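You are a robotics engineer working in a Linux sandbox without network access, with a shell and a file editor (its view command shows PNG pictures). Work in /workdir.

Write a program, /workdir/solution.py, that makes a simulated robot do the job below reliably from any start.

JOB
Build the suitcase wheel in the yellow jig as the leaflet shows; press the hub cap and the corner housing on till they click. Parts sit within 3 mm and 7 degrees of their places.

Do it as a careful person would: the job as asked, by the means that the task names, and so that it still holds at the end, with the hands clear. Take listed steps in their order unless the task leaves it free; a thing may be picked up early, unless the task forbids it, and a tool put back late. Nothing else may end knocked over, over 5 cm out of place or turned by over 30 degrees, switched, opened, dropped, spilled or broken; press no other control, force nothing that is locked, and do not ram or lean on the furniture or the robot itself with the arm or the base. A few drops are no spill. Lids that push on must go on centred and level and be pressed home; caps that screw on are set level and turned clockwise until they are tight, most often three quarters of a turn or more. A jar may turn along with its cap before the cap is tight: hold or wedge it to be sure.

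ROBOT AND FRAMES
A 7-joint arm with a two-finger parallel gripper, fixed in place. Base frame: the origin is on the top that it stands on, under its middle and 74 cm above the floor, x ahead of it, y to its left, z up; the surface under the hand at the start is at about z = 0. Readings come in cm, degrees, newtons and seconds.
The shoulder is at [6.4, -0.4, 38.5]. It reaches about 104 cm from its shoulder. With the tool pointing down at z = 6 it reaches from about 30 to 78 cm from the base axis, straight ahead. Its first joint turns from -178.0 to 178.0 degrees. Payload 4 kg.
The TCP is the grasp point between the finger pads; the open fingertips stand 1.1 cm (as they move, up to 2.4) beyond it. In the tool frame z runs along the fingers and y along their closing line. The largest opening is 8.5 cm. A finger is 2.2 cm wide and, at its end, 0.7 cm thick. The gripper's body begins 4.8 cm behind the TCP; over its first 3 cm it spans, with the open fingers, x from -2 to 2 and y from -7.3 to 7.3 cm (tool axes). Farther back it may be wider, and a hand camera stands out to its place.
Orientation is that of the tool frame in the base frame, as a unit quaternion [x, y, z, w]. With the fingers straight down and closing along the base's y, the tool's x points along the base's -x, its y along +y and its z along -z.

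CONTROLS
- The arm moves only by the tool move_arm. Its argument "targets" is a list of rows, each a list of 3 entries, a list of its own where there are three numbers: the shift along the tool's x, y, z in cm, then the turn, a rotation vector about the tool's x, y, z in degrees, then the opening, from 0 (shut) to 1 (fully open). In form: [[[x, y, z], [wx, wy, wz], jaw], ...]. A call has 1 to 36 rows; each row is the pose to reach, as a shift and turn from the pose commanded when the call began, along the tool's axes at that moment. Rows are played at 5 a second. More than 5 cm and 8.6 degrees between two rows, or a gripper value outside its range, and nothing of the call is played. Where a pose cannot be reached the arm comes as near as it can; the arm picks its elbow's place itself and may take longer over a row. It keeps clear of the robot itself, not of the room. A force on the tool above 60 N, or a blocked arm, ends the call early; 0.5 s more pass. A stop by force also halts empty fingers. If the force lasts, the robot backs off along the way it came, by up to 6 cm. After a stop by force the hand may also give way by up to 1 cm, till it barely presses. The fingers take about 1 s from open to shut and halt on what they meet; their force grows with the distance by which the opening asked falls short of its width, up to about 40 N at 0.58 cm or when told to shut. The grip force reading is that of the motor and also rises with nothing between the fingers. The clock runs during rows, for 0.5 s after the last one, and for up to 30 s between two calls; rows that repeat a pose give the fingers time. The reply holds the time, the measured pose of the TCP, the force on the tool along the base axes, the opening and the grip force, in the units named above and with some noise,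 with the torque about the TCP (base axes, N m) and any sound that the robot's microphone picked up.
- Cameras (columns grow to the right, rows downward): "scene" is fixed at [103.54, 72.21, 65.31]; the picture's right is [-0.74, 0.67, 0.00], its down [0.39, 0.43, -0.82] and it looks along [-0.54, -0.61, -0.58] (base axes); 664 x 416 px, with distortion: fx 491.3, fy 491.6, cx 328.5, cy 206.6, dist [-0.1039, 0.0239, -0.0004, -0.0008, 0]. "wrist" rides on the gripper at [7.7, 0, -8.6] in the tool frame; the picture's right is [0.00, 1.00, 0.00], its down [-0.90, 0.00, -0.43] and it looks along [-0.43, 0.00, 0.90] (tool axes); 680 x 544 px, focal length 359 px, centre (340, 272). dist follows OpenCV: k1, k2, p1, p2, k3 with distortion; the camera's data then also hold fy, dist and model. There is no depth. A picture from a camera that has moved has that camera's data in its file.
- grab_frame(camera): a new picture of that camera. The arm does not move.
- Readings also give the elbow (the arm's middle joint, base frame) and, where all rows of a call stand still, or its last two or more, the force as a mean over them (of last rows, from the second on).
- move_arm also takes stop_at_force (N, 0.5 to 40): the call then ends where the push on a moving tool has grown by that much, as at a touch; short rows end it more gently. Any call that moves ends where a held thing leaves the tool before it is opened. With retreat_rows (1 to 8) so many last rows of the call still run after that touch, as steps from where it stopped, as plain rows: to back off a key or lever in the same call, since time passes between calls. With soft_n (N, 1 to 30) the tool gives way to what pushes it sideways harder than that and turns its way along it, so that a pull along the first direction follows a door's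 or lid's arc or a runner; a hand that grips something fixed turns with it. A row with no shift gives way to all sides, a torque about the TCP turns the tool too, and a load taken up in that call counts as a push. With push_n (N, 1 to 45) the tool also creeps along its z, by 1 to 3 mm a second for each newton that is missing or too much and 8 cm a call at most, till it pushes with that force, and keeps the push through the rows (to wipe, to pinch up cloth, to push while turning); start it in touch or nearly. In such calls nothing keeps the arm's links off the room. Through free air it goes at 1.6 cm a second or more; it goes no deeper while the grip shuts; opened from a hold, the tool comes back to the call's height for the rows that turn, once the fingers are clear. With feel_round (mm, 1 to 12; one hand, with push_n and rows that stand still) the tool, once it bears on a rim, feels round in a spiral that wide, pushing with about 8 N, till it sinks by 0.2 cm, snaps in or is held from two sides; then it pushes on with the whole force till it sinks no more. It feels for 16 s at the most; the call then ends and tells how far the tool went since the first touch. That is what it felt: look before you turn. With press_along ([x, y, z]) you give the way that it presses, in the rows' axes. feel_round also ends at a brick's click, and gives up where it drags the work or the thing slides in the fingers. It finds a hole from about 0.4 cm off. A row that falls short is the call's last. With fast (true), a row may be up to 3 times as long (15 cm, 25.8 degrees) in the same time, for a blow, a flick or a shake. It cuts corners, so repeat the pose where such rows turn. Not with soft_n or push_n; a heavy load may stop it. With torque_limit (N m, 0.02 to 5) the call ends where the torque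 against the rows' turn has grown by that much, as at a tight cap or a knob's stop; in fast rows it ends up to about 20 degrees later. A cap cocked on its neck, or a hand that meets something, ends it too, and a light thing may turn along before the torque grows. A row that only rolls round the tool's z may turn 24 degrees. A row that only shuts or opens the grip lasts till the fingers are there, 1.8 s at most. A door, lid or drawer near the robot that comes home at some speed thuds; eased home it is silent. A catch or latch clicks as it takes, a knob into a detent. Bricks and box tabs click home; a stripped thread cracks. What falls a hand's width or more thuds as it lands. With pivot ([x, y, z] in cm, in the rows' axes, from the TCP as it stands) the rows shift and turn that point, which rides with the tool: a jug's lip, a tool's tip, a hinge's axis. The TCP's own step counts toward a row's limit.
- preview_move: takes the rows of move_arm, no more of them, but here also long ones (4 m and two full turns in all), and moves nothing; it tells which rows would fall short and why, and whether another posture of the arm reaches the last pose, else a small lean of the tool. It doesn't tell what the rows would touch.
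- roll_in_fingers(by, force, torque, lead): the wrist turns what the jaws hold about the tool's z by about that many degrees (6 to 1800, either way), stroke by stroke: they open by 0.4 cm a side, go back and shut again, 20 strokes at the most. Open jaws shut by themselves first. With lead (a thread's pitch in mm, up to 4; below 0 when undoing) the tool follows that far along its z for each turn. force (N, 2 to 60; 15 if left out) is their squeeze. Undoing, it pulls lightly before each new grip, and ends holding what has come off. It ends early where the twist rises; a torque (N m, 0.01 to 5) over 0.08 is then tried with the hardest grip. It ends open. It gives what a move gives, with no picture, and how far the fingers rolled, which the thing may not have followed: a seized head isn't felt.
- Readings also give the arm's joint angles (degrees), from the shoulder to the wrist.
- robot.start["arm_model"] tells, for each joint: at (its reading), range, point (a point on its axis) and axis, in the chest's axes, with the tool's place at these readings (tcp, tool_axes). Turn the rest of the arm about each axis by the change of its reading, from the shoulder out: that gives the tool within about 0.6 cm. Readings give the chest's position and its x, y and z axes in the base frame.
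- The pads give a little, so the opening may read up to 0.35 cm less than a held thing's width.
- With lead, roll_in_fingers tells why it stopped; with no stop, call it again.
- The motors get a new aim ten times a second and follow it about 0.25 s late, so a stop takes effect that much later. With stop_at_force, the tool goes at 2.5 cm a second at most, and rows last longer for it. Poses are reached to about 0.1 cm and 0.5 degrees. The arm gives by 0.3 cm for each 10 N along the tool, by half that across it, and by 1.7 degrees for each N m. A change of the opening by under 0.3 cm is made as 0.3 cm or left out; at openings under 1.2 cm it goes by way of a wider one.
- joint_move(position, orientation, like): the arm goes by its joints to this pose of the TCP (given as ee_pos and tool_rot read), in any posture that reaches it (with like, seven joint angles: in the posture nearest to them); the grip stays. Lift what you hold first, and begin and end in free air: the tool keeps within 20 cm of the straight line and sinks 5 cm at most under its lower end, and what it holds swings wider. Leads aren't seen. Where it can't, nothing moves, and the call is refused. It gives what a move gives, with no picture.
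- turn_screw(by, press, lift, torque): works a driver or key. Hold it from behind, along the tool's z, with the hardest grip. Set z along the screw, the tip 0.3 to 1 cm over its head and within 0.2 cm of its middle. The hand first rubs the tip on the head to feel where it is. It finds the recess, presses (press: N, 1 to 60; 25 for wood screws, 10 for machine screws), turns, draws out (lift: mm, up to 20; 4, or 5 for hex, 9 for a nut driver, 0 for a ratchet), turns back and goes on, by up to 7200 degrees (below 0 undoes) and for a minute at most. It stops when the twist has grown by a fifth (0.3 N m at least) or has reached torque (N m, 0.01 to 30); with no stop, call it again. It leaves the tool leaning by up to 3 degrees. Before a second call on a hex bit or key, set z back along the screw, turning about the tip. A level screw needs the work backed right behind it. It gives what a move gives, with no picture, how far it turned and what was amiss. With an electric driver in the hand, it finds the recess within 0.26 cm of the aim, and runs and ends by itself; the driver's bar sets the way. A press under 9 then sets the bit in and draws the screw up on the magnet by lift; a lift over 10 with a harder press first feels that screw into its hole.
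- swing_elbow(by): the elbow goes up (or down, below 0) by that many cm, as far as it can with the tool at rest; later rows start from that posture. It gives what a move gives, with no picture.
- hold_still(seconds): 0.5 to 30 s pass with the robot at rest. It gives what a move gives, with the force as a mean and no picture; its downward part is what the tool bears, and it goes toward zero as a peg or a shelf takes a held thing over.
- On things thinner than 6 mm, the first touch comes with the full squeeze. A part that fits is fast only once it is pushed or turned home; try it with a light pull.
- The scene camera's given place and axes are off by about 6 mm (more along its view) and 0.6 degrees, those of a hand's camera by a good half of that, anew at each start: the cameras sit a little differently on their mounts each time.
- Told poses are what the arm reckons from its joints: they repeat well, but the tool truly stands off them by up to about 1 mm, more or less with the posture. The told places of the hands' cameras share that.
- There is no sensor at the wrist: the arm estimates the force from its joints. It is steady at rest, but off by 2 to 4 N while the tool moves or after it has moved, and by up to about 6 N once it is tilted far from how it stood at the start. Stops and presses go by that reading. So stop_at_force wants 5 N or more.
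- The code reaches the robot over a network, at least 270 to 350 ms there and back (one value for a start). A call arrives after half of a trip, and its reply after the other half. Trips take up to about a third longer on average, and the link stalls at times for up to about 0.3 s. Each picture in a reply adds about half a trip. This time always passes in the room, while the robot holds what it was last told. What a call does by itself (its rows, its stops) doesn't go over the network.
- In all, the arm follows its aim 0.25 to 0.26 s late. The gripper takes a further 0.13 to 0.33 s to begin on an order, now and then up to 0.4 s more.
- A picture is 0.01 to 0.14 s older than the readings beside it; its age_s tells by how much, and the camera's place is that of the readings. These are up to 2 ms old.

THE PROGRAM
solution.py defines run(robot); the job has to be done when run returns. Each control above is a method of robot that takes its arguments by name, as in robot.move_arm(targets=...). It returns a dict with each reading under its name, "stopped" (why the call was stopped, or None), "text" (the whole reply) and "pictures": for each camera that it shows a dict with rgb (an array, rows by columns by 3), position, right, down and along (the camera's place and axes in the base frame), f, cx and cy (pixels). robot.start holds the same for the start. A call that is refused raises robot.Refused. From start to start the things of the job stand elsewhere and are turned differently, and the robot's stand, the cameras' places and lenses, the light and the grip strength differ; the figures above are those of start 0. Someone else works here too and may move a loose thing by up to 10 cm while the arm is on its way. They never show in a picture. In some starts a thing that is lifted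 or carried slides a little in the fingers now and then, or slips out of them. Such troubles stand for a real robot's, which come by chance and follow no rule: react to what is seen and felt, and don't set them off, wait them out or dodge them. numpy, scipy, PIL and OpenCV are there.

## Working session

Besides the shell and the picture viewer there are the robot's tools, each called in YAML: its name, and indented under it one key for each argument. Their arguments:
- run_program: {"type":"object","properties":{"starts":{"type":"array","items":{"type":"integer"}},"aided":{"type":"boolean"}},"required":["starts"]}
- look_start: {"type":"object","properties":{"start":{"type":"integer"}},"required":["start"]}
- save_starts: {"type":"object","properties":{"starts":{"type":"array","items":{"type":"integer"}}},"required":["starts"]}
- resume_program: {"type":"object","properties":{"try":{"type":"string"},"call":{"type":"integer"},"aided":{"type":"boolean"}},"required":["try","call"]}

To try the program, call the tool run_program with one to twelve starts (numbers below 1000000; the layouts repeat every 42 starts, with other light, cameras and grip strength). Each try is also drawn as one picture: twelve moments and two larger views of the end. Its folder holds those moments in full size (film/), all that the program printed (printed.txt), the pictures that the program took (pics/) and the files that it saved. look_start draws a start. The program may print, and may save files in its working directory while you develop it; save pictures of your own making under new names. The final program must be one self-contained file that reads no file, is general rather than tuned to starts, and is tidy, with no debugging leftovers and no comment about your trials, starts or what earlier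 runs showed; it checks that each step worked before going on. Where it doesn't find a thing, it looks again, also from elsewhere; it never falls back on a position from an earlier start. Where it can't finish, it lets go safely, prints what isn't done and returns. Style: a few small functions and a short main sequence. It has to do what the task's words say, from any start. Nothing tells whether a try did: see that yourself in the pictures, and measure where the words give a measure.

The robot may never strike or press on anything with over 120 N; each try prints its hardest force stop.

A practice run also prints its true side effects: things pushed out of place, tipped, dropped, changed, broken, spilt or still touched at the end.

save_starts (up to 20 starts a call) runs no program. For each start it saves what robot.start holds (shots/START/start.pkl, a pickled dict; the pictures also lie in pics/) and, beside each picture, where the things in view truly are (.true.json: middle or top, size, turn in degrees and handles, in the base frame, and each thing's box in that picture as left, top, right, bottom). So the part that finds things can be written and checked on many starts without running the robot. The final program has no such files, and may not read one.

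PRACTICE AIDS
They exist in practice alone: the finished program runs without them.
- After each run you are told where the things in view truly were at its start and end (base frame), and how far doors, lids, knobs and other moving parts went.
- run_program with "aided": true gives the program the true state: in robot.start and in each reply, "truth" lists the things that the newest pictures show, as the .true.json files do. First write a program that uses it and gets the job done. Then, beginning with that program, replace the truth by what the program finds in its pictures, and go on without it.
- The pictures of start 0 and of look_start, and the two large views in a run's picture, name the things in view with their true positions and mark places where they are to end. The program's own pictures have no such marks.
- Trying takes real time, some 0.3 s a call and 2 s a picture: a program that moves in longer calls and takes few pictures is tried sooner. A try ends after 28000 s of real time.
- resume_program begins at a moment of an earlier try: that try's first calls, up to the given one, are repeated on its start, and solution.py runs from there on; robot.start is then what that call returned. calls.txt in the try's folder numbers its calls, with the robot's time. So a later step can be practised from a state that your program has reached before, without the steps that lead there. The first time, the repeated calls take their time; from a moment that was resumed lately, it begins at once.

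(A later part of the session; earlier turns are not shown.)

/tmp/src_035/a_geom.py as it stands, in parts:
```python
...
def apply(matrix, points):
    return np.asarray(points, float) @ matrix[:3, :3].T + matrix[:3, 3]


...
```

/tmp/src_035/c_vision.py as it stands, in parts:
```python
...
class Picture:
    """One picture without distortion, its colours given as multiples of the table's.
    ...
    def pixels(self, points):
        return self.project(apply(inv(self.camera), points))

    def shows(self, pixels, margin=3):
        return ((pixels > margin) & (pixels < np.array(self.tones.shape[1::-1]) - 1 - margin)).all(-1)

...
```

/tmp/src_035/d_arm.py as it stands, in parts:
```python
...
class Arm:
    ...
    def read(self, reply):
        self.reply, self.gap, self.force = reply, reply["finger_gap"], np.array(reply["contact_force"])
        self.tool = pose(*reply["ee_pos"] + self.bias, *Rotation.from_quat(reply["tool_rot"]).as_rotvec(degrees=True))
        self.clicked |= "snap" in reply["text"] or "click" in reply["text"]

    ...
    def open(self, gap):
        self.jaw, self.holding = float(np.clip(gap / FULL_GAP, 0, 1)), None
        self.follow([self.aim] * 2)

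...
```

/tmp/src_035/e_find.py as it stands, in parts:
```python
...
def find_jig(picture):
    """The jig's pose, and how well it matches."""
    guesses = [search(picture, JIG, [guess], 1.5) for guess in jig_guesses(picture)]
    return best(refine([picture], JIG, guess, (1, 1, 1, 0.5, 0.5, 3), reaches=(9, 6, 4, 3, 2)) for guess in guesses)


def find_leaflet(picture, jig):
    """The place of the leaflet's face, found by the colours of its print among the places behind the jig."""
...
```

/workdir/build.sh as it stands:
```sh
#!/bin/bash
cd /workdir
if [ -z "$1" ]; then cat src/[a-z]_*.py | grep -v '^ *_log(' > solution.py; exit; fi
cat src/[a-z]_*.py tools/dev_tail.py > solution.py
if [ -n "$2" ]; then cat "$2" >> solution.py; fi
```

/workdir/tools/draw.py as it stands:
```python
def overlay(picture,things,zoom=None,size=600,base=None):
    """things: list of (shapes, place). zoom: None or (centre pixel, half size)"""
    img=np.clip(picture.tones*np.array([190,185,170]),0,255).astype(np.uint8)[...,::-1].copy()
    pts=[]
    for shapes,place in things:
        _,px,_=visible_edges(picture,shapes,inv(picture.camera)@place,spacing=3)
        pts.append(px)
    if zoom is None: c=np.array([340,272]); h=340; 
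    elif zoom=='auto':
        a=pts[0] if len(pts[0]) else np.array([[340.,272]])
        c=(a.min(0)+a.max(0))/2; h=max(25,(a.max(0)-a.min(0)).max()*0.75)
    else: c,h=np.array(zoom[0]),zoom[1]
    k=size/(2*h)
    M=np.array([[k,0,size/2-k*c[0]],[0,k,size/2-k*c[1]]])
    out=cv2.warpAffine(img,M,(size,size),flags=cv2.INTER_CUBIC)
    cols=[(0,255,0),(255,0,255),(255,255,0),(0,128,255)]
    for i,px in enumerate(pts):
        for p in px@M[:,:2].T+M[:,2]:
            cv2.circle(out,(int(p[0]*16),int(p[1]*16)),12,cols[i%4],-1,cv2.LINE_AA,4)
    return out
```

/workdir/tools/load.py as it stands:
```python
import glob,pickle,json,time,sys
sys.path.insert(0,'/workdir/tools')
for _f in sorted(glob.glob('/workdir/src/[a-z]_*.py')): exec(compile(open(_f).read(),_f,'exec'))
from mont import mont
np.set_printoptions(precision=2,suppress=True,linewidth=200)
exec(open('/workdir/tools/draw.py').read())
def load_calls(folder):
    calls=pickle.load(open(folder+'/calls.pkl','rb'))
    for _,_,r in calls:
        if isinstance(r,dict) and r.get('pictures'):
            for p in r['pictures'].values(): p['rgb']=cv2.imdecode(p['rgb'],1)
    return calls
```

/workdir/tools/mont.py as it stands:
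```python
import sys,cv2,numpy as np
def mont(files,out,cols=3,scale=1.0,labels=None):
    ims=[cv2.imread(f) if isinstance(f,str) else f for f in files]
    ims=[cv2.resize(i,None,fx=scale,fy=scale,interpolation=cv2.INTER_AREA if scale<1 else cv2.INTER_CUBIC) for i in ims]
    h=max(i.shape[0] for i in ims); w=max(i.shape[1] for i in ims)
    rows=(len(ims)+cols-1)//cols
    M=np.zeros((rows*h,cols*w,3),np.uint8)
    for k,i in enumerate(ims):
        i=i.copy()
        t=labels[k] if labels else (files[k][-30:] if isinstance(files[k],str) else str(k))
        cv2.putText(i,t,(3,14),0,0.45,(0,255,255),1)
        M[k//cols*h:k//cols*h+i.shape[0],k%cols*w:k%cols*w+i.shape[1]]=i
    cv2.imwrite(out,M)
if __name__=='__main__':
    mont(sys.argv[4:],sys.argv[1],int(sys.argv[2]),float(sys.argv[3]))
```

```bash
cd /workdir; ls runs/035_start92/ runs/035_start92/film | head -40 | tr '\n' ' '; cat > /tmp/lf.py <<'EOF'
exec(open('tools/load.py').read())
rows=[]
for run in ('runs/035_start92','runs/035_start95'):
    calls=load_calls(run)
    pics=[r['pictures']['wrist'] for n,k,r in calls if n=='grab_frame' and 'wrist' in r['pictures']]
    scs=[r['pictures']['scene'] for n,k,r in calls if n=='grab_frame' and 'scene' in r['pictures']]
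    jig,_=find_jig(Picture(pics[0]))
    best_=(0,None)
    for d in pics+scs:
        p=Picture(d); lf,m=find_leaflet(p,jig)
        c=p.pixels(apply(lf,[(-21,0,30),(21,0,30),(21,0,0),(-21,0,0)])).astype(np.float32)
        low=p.pixels(apply(lf,[(x,0,z) for x in (-20,-10,0,10,20) for z in (1,9,18)]))
        score=(m>.55)*p.shows(low).mean()**3*cv2.contourArea(c)
        if score>best_[0]: best_=(score,(p,c))
    p,c=best_[1]
    M=cv2.getPerspectiveTransform(c,np.float32([(0,0),(700,0),(700,500),(0,500)]))
    rows.append(cv2.warpPerspective(np.clip(p.tones*190,0,255).astype(np.uint8)[...,::-1].copy(),M,(700,500),flags=cv2.INTER_CUBIC))
cv2.imwrite('/tmp/leaf.png',np.hstack(rows))
EOF
OMP_NUM_THREADS=1 timeout 500 python3 /tmp/lf.py
```

```text
runs/035_start92/: calls.pkl calls.txt film film.png log.txt ov0.jpg ov1.jpg ov2.jpg ov3.jpg pics printed.txt solution.py  runs/035_start92/film: 00_0s.png 01_20s.png 02_40s.png 03_62s.png 04_87s.png 05_112s.png 06_138s.png 07_172s.png 08_215s.png 09_264s.png 10_315s.png 11_370s.png 
```

View /tmp/leaf.png

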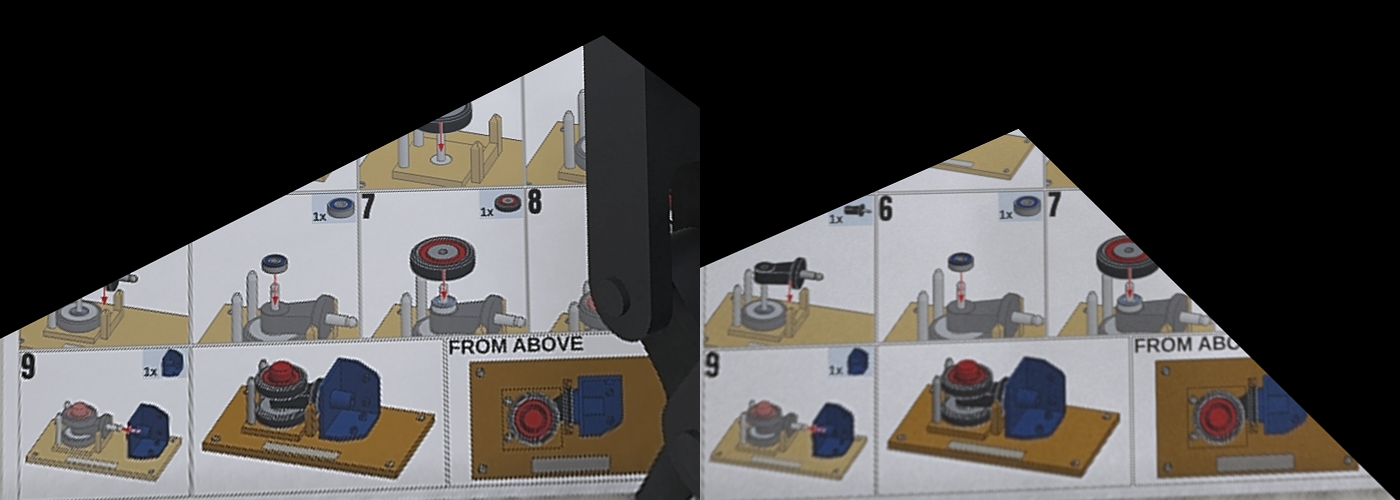

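View /workdir/runs/035_start95/film.png

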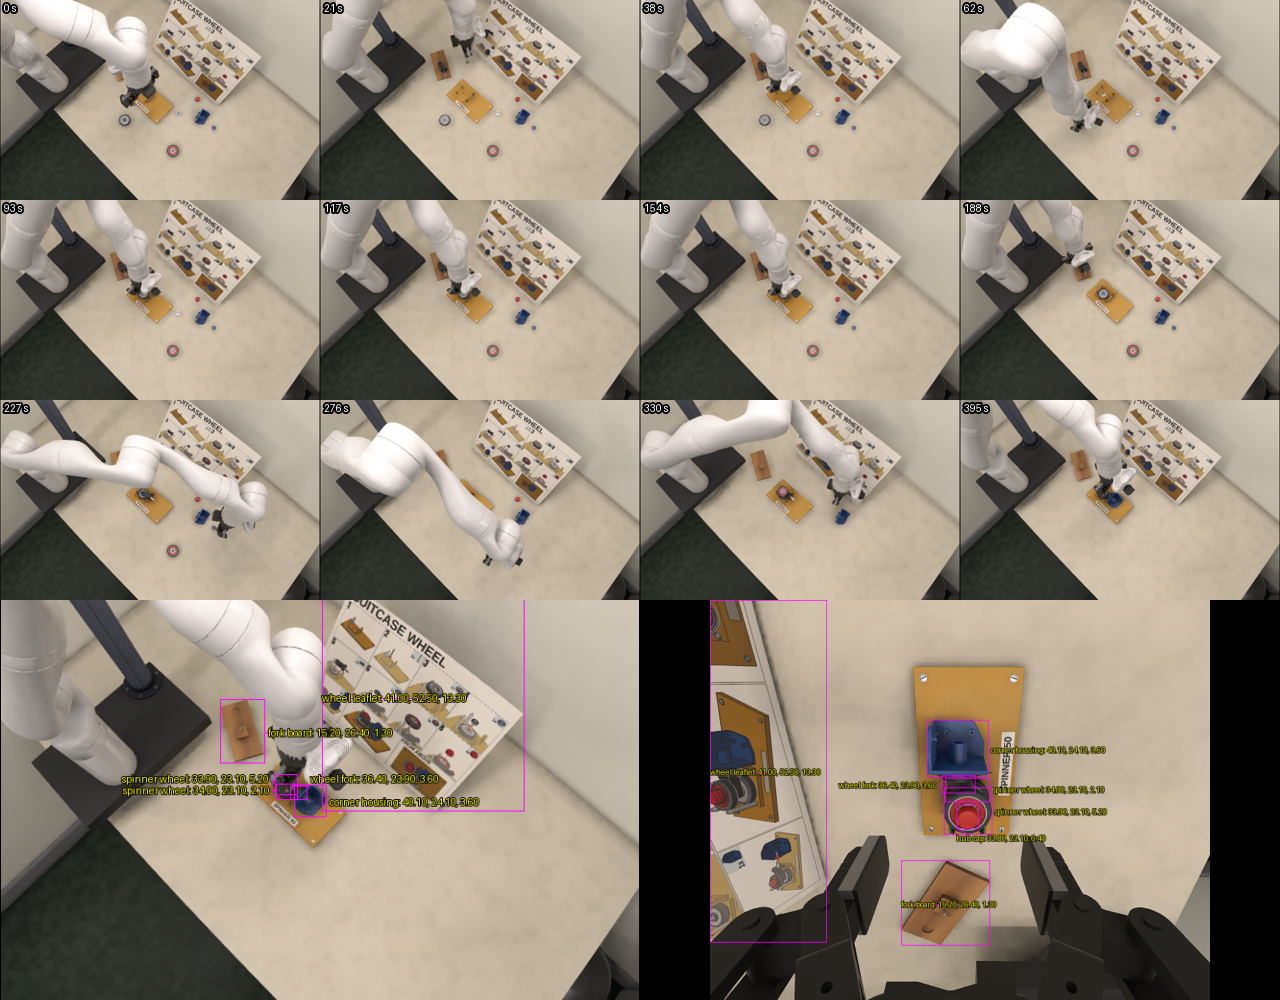

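```bash
cd /workdir; ./build.sh; rm -rf /tmp/src_final; cp -r src /tmp/src_final; grep -cE "_log|pickle|open\(\"|truth" solution.py; awk 'length>120 {print FNR": "length}' solution.py; python3 -B -c "import solution"; rm -rf __pycache__; md5sum solution.py; tail -14 solution.py
```

```text
0
5ab3738f71e5668d83bf9f10b7d2b213  solution.py
                bench.mounted.pop()


def run(robot):
    arm, bench = Arm(robot), None
    try:
        arm.unwind()
        bench = find_bench(arm)
        assemble(arm, bench)
        arm.move(raised(arm.aim, 10))
        print("The wheel is built.")
    except Trouble as trouble:
        left = STEPS[len(bench.mounted):] if bench else STEPS
        print(f"Giving up: {trouble}. Not mounted: {', '.join(part.name for part in left)}.")
```

run_program:
  starts: [32,33,34,35,36,37,38,39,40,41]

```text
start 32: the program ran to its end; ended at 464 s after 253 calls; force stops 0; side effects: none; picture: runs/036_start32/film.png
truly, at the start (base frame, cm): axle pin middle [88.2, 2.2, 2.7], turned 6.0 degrees; spinner wheel middle [59.1, 5.0, 0.7], turned 137.0 degrees; ball bearing middle [71.8, -7.9, 0.3], turned 55.0 degrees; wheel fork middle [79.4, -21.3, 2.5], turned 39.0 degrees; ball bearing middle [50.6, -19.5, 0.3], turned -2.0 degrees; spinner wheel middle [34.2, -5.5, 0.7], turned -154.0 degrees; hub cap middle [40.6, 0.1, 0.6], turned -73.0 degrees; corner housing middle [34.7, -19.9, 2.8], turned -117.0 degrees; wheel leaflet middle [47.0, -38.4, 13.3], turned -172.0 degrees
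truly, at the end (base frame, cm): spinner wheel middle [61.1, -8.1, 2.1], turned 128.0 degrees; wheel fork middle [58.6, -8.9, 3.6], turned -53.0 degrees; spinner wheel middle [61.1, -8.1, 5.2], turned -139.0 degrees; hub cap middle [61.1, -8.1, 6.4], turned -72.0 degrees; corner housing middle [54.9, -9.1, 3.6], turned 0.0 degrees; wheel leaflet middle [47.0, -38.4, 13.3], turned -172.0 degrees; fork board middle [82.0, -19.4, 1.3], turned -158.0 degrees
corner housing: it has shifted in the fingers
The wheel is built.

start 33: the program ran to its end; ended at 568 s after 317 calls; force stops 0; side effects: none; picture: runs/036_start33/film.png
truly, at the start (base frame, cm): axle pin middle [90.0, 10.8, 2.7], turned 148.0 degrees; spinner wheel middle [60.6, 4.2, 0.7], turned -165.0 degrees; ball bearing middle [44.7, 19.3, 0.3], turned -21.0 degrees; wheel fork middle [80.2, 12.2, 2.5], turned 30.0 degrees; ball bearing middle [39.4, 2.8, 0.3], turned -33.0 degrees; spinner wheel middle [44.4, 30.7, 0.7], turned -144.0 degrees; hub cap middle [29.4, 9.8, 0.6], turned -32.0 degrees; corner housing middle [47.9, 2.0, 2.8], turned -160.0 degrees; wheel leaflet middle [62.1, -16.5, 13.3], turned 175.0 degrees; fork board middle [83.1, 13.6, 1.3], turned -167.0 degrees
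truly, at the end (base frame, cm): spinner wheel middle [61.0, 17.0, 2.1], turned -167.0 degrees; wheel fork middle [58.5, 16.2, 3.6], turned 55.0 degrees; spinner wheel middle [61.1, 17.0, 5.2], turned 107.0 degrees; hub cap middle [61.1, 17.0, 6.4], turned -52.0 degrees; corner housing middle [54.9, 16.0, 3.6], turned 0.0 degrees; fork board middle [83.1, 13.6, 1.3], turned -167.0 degrees; wheel leaflet middle [62.1, -16.5, 13.3], turned 175.0 degrees
upper bearing: it is no longer where it was seen
upper wheel: it slipped out of the fingers
The wheel is built.

start 34: the program ran to its end; ended at 386 s after 243 calls; force stops 0; side effects: none; picture: runs/036_start34/film.png
truly, at the start (base frame, cm): axle pin middle [52.4, 4.9, 2.7], turned 117.0 degrees; spinner wheel middle [68.0, 16.6, 0.7], turned -67.0 degrees; ball bearing middle [72.2, 34.4, 0.3], turned 94.0 degrees; wheel fork middle [68.7, 4.4, 2.5], turned 10.0 degrees; ball bearing middle [24.8, 16.9, 0.3], turned -128.0 degrees; spinner wheel middle [32.9, 31.8, 0.7], turned -169.0 degrees; hub cap middle [36.9, 9.6, 0.6], turned -26.0 degrees; corner housing middle [28.4, 7.4, 2.8], turned -109.0 degrees
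truly, at the end (base frame, cm): spinner wheel middle [56.0, 21.9, 2.1], turned -88.0 degrees; wheel fork middle [53.5, 21.1, 3.6], turned 73.0 degrees; spinner wheel middle [56.1, 21.9, 5.2], turned 133.0 degrees; hub cap middle [56.1, 21.9, 6.4], turned -48.0 degrees; corner housing middle [49.9, 20.9, 3.6], turned 0.0 degrees; fork board middle [71.9, 4.8, 1.3], turned 173.0 degrees; wheel leaflet middle [60.2, -12.5, 13.3], turned 178.0 degrees
The wheel is built.

start 35: the program ran to its end; ended at 407 s after 245 calls; force stops 0; side effects: none; picture: runs/036_start35/film.png
truly, at the start (base frame, cm): axle pin middle [20.1, 70.8, 2.7], turned -22.0 degrees; spinner wheel middle [7.0, 61.3, 0.7], turned 77.0 degrees; ball bearing middle [0.6, 64.3, 0.3], turned 4.0 degrees; wheel fork middle [34.4, 63.0, 2.5], turned 127.0 degrees; ball bearing middle [30.8, 37.5, 0.3], turned 149.0 degrees; spinner wheel middle [12.3, 31.2, 0.7], turned -53.0 degrees; hub cap middle [29.9, 48.8, 0.6], turned -47.0 degrees; corner housing middle [24.3, 42.5, 2.8], turned -54.0 degrees
truly, at the end (base frame, cm): spinner wheel middle [18.1, 61.0, 2.1], turned 75.0 degrees; wheel fork middle [18.9, 58.5, 3.6], turned 40.0 degrees; spinner wheel middle [18.1, 61.0, 5.2], turned -45.0 degrees; hub cap middle [18.1, 61.1, 6.4], turned -16.0 degrees; corner housing middle [19.1, 54.8, 3.6], turned 90.0 degrees; fork board middle [32.6, 65.7, 1.3], turned -70.0 degrees; wheel leaflet middle [52.0, 59.9, 13.3], turned -89.0 degrees
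The wheel is built.

start 36: the program ran to its end; ended at 411 s after 254 calls; force stops 0; side effects: none; picture: runs/036_start36/film.png
truly, at the start (base frame, cm): axle pin middle [54.7, 11.8, 2.7], turned 90.0 degrees; spinner wheel middle [72.7, 38.7, 0.7], turned -173.0 degrees; ball bearing middle [59.9, 4.4, 0.3], turned -17.0 degrees; wheel fork middle [79.6, 18.1, 2.5], turned 13.0 degrees; ball bearing middle [40.6, 8.5, 0.3], turned 173.0 degrees; spinner wheel middle [39.6, 27.4, 0.7], turned -160.0 degrees; hub cap middle [71.8, 5.9, 0.6], turned 124.0 degrees; corner housing middle [48.3, 7.9, 2.8], turned 179.0 degrees; wheel leaflet middle [50.7, -10.2, 13.3], turned 174.0 degrees; fork board middle [82.8, 18.7, 1.3], turned 176.0 degrees
truly, at the end (base frame, cm): spinner wheel middle [61.0, 21.9, 2.1], turned 162.0 degrees; wheel fork middle [58.5, 21.1, 3.6], turned 64.0 degrees; spinner wheel middle [61.1, 21.9, 5.2], turned 165.0 degrees; hub cap middle [61.1, 21.9, 6.4], turned 114.0 degrees; corner housing middle [54.9, 20.9, 3.6], turned 0.0 degrees; wheel leaflet middle [50.7, -10.2, 13.3], turned 174.0 degrees; fork board middle [82.8, 18.7, 1.3], turned 176.0 degrees
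The wheel is built.

start 37: the program ran to its end; ended at 408 s after 236 calls; force stops 0; side effects: none; picture: runs/036_start37/film.png
truly, at the start (base frame, cm): axle pin middle [47.5, 0.5, 2.7], turned 23.0 degrees; spinner wheel middle [88.0, 25.4, 0.7], turned 20.0 degrees; ball bearing middle [44.2, 21.7, 0.3], turned 85.0 degrees; wheel fork middle [73.9, 1.5, 2.5], turned 25.0 degrees; ball bearing middle [30.5, 18.2, 0.3], turned -86.0 degrees; spinner wheel middle [38.0, 13.8, 0.7], turned -154.0 degrees; hub cap middle [58.3, 6.1, 0.6], turned 66.0 degrees; corner housing middle [39.1, 0.5, 2.8], turned -161.0 degrees
truly, at the end (base frame, cm): spinner wheel middle [61.0, 16.9, 2.1], turned -1.0 degrees; wheel fork middle [58.5, 16.1, 3.6], turned 41.0 degrees; spinner wheel middle [61.0, 16.9, 5.2], turned -167.0 degrees; hub cap middle [61.1, 16.9, 6.4], turned 55.0 degrees; corner housing middle [54.8, 15.9, 3.6], turned 0.0 degrees; fork board middle [76.9, 2.8, 1.3], turned -172.0 degrees; wheel leaflet middle [56.4, -16.3, 13.3], turned -179.0 degrees
The wheel is built.

start 38: the program ran to its end; ended at 470 s after 273 calls; force stops 0; side effects: none; picture: runs/036_start38/film.png
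truly, at the start (base frame, cm): axle pin middle [70.7, 7.4, 2.7], turned -111.0 degrees; spinner wheel middle [57.7, 7.1, 0.7], turned -40.0 degrees; ball bearing middle [73.8, 21.9, 0.3], turned 98.0 degrees; wheel fork middle [80.7, 13.5, 2.5], turned 25.0 degrees; ball bearing middle [72.4, 32.1, 0.3], turned 139.0 degrees; spinner wheel middle [34.6, 34.2, 0.7], turned -149.0 degrees; hub cap middle [46.1, 12.7, 0.6], turned -107.0 degrees; corner housing middle [39.9, 12.6, 2.8], turned -144.0 degrees
truly, at the end (base frame, cm): spinner wheel middle [61.0, 21.9, 2.1], turned -50.0 degrees; wheel fork middle [58.5, 21.1, 3.6], turned 8.0 degrees; spinner wheel middle [61.0, 22.0, 5.2], turned 171.0 degrees; hub cap middle [61.1, 22.0, 6.4], turned -77.0 degrees; corner housing middle [54.9, 20.9, 3.6], turned 0.0 degrees; wheel leaflet middle [48.5, -9.2, 13.3], turned 177.0 degrees; fork board middle [83.8, 14.7, 1.3], turned -172.0 degrees
upper wheel: it slipped out of the fingers
hub cap: it is no longer where it was seen
The wheel is built.

start 39: the program ran to its end; ended at 416 s after 243 calls; force stops 0; side effects: none; picture: runs/036_start39/film.png
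truly, at the start (base frame, cm): axle pin middle [57.3, 10.9, 2.7], turned 96.0 degrees; spinner wheel middle [55.4, 32.7, 0.7], turned -113.0 degrees; ball bearing middle [61.5, 30.9, 0.3], turned 2.0 degrees; wheel fork middle [77.4, 19.7, 2.5], turned -18.0 degrees; ball bearing middle [42.8, 28.5, 0.3], turned -84.0 degrees; spinner wheel middle [31.1, 19.1, 0.7], turned -169.0 degrees; hub cap middle [53.3, 11.3, 0.6], turned -149.0 degrees; corner housing middle [36.0, 4.1, 2.8], turned -117.0 degrees; wheel leaflet middle [68.7, -5.8, 13.3], turned 173.0 degrees
truly, at the end (base frame, cm): spinner wheel middle [61.0, 21.9, 2.1], turned -164.0 degrees; wheel fork middle [58.5, 21.2, 3.6], turned -23.0 degrees; spinner wheel middle [61.0, 21.9, 5.2], turned 146.0 degrees; hub cap middle [61.0, 21.9, 6.4], turned -159.0 degrees; corner housing middle [54.8, 21.0, 3.6], turned 0.0 degrees; wheel leaflet middle [68.7, -5.8, 13.3], turned 173.0 degrees; fork board middle [80.4, 18.5, 1.3], turned 145.0 degrees
The wheel is built.

start 40: the program ran to its end; ended at 370 s after 213 calls; force stops 0; side effects: none; picture: runs/036_start40/film.png
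truly, at the start (base frame, cm): axle pin middle [65.8, 29.3, 2.7], turned 78.0 degrees; spinner wheel middle [47.2, 26.6, 0.7], turned -34.0 degrees; ball bearing middle [68.1, 10.8, 0.3], turned 76.0 degrees; wheel fork middle [56.3, 14.1, 2.5], turned 48.0 degrees; ball bearing middle [35.8, -17.8, 0.3], turned 92.0 degrees; spinner wheel middle [31.4, -12.3, 0.7], turned -136.0 degrees; hub cap middle [49.2, 0.9, 0.6], turned 165.0 degrees; corner housing middle [28.3, -19.9, 2.8], turned -98.0 degrees; wheel leaflet middle [57.9, -18.8, 13.3], turned -146.0 degrees; fork board middle [58.5, 16.4, 1.3], turned -149.0 degrees
truly, at the end (base frame, cm): spinner wheel middle [41.8, 9.2, 2.1], turned -20.0 degrees; wheel fork middle [40.6, 6.8, 3.6], turned -17.0 degrees; spinner wheel middle [41.8, 9.2, 5.2], turned -24.0 degrees; hub cap middle [41.8, 9.2, 6.4], turned -151.0 degrees; corner housing middle [38.1, 4.1, 3.6], turned 74.0 degrees; fork board middle [58.5, 16.4, 1.3], turned -149.0 degrees; wheel leaflet middle [57.9, -18.8, 13.3], turned -146.0 degrees
The wheel is built.

start 41: the program ran to its end; ended at 409 s after 245 calls; force stops 0; side effects: none; picture: runs/036_start41/film.png
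truly, at the start (base frame, cm): axle pin middle [75.3, 10.5, 2.7], turned -136.0 degrees; spinner wheel middle [67.4, -0.5, 0.7], turned 147.0 degrees; ball bearing middle [83.7, -6.1, 0.3], turned 98.0 degrees; wheel fork middle [79.3, 1.1, 2.5], turned 17.0 degrees; ball bearing middle [37.9, -0.9, 0.3], turned 25.0 degrees; spinner wheel middle [41.3, 10.3, 0.7], turned 156.0 degrees; hub cap middle [44.6, 28.6, 0.6], turned -12.0 degrees; corner housing middle [31.9, 0.8, 2.8], turned -141.0 degrees
truly, at the end (base frame, cm): spinner wheel middle [61.0, 11.9, 2.1], turned 148.0 degrees; wheel fork middle [58.5, 11.1, 3.6], turned -75.0 degrees; spinner wheel middle [61.0, 11.9, 5.2], turned 135.0 degrees; hub cap middle [61.1, 11.9, 6.4], turned -49.0 degrees; corner housing middle [54.8, 10.9, 3.6], turned 1.0 degrees; wheel leaflet middle [50.2, -20.4, 13.3], turned 175.0 degrees; fork board middle [82.5, 1.9, 1.3], turned 180.0 degrees
The wheel is built.
```

```bash
cd /workdir; python3 - <<'EOF'
import cv2,numpy as np
t=[]
for s in range(32,42):
    im=cv2.imread(f'runs/036_start{s}/film.png')[600:1000,710:1210]
    b,g,r=[im[...,k].astype(int) for k in range(3)]
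    red=((r>130)&(g<.5*r)&(b<.55*r)&(b>.75*g)).astype(np.uint8)
    n,_,st,c=cv2.connectedComponentsWithStats(cv2.morphologyEx(red,cv2.MORPH_CLOSE,np.ones((7,7),np.uint8)))
    x,y=c[1+st[1:,4].argmax()].astype(int)
    p=cv2.copyMakeBorder(im,130,130,130,130,0)[y+20:y+240,x+20:x+240]
    p=cv2.resize(p,(320,320),interpolation=cv2.INTER_CUBIC); cv2.putText(p,str(s),(5,20),0,.7,(0,255,0),2); t.append(p)
cv2.imwrite('/tmp/ends.png',np.vstack([np.hstack(t[:5]),np.hstack(t[5:])]))
EOF
md5sum solution.py runs/036_start41/solution.py
```

```text
5ab3738f71e5668d83bf9f10b7d2b213  solution.py
5ab3738f71e5668d83bf9f10b7d2b213  runs/036_start41/solution.py
```

View /tmp/ends.png

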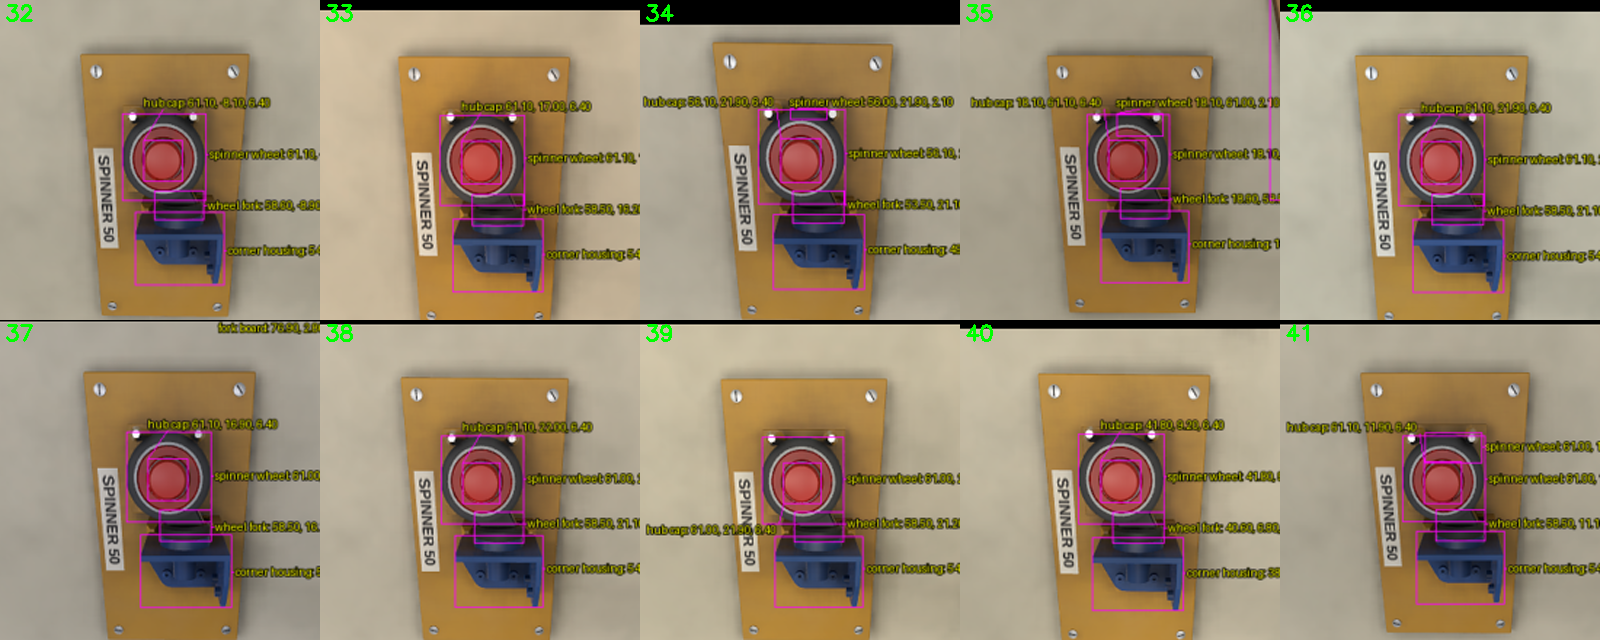

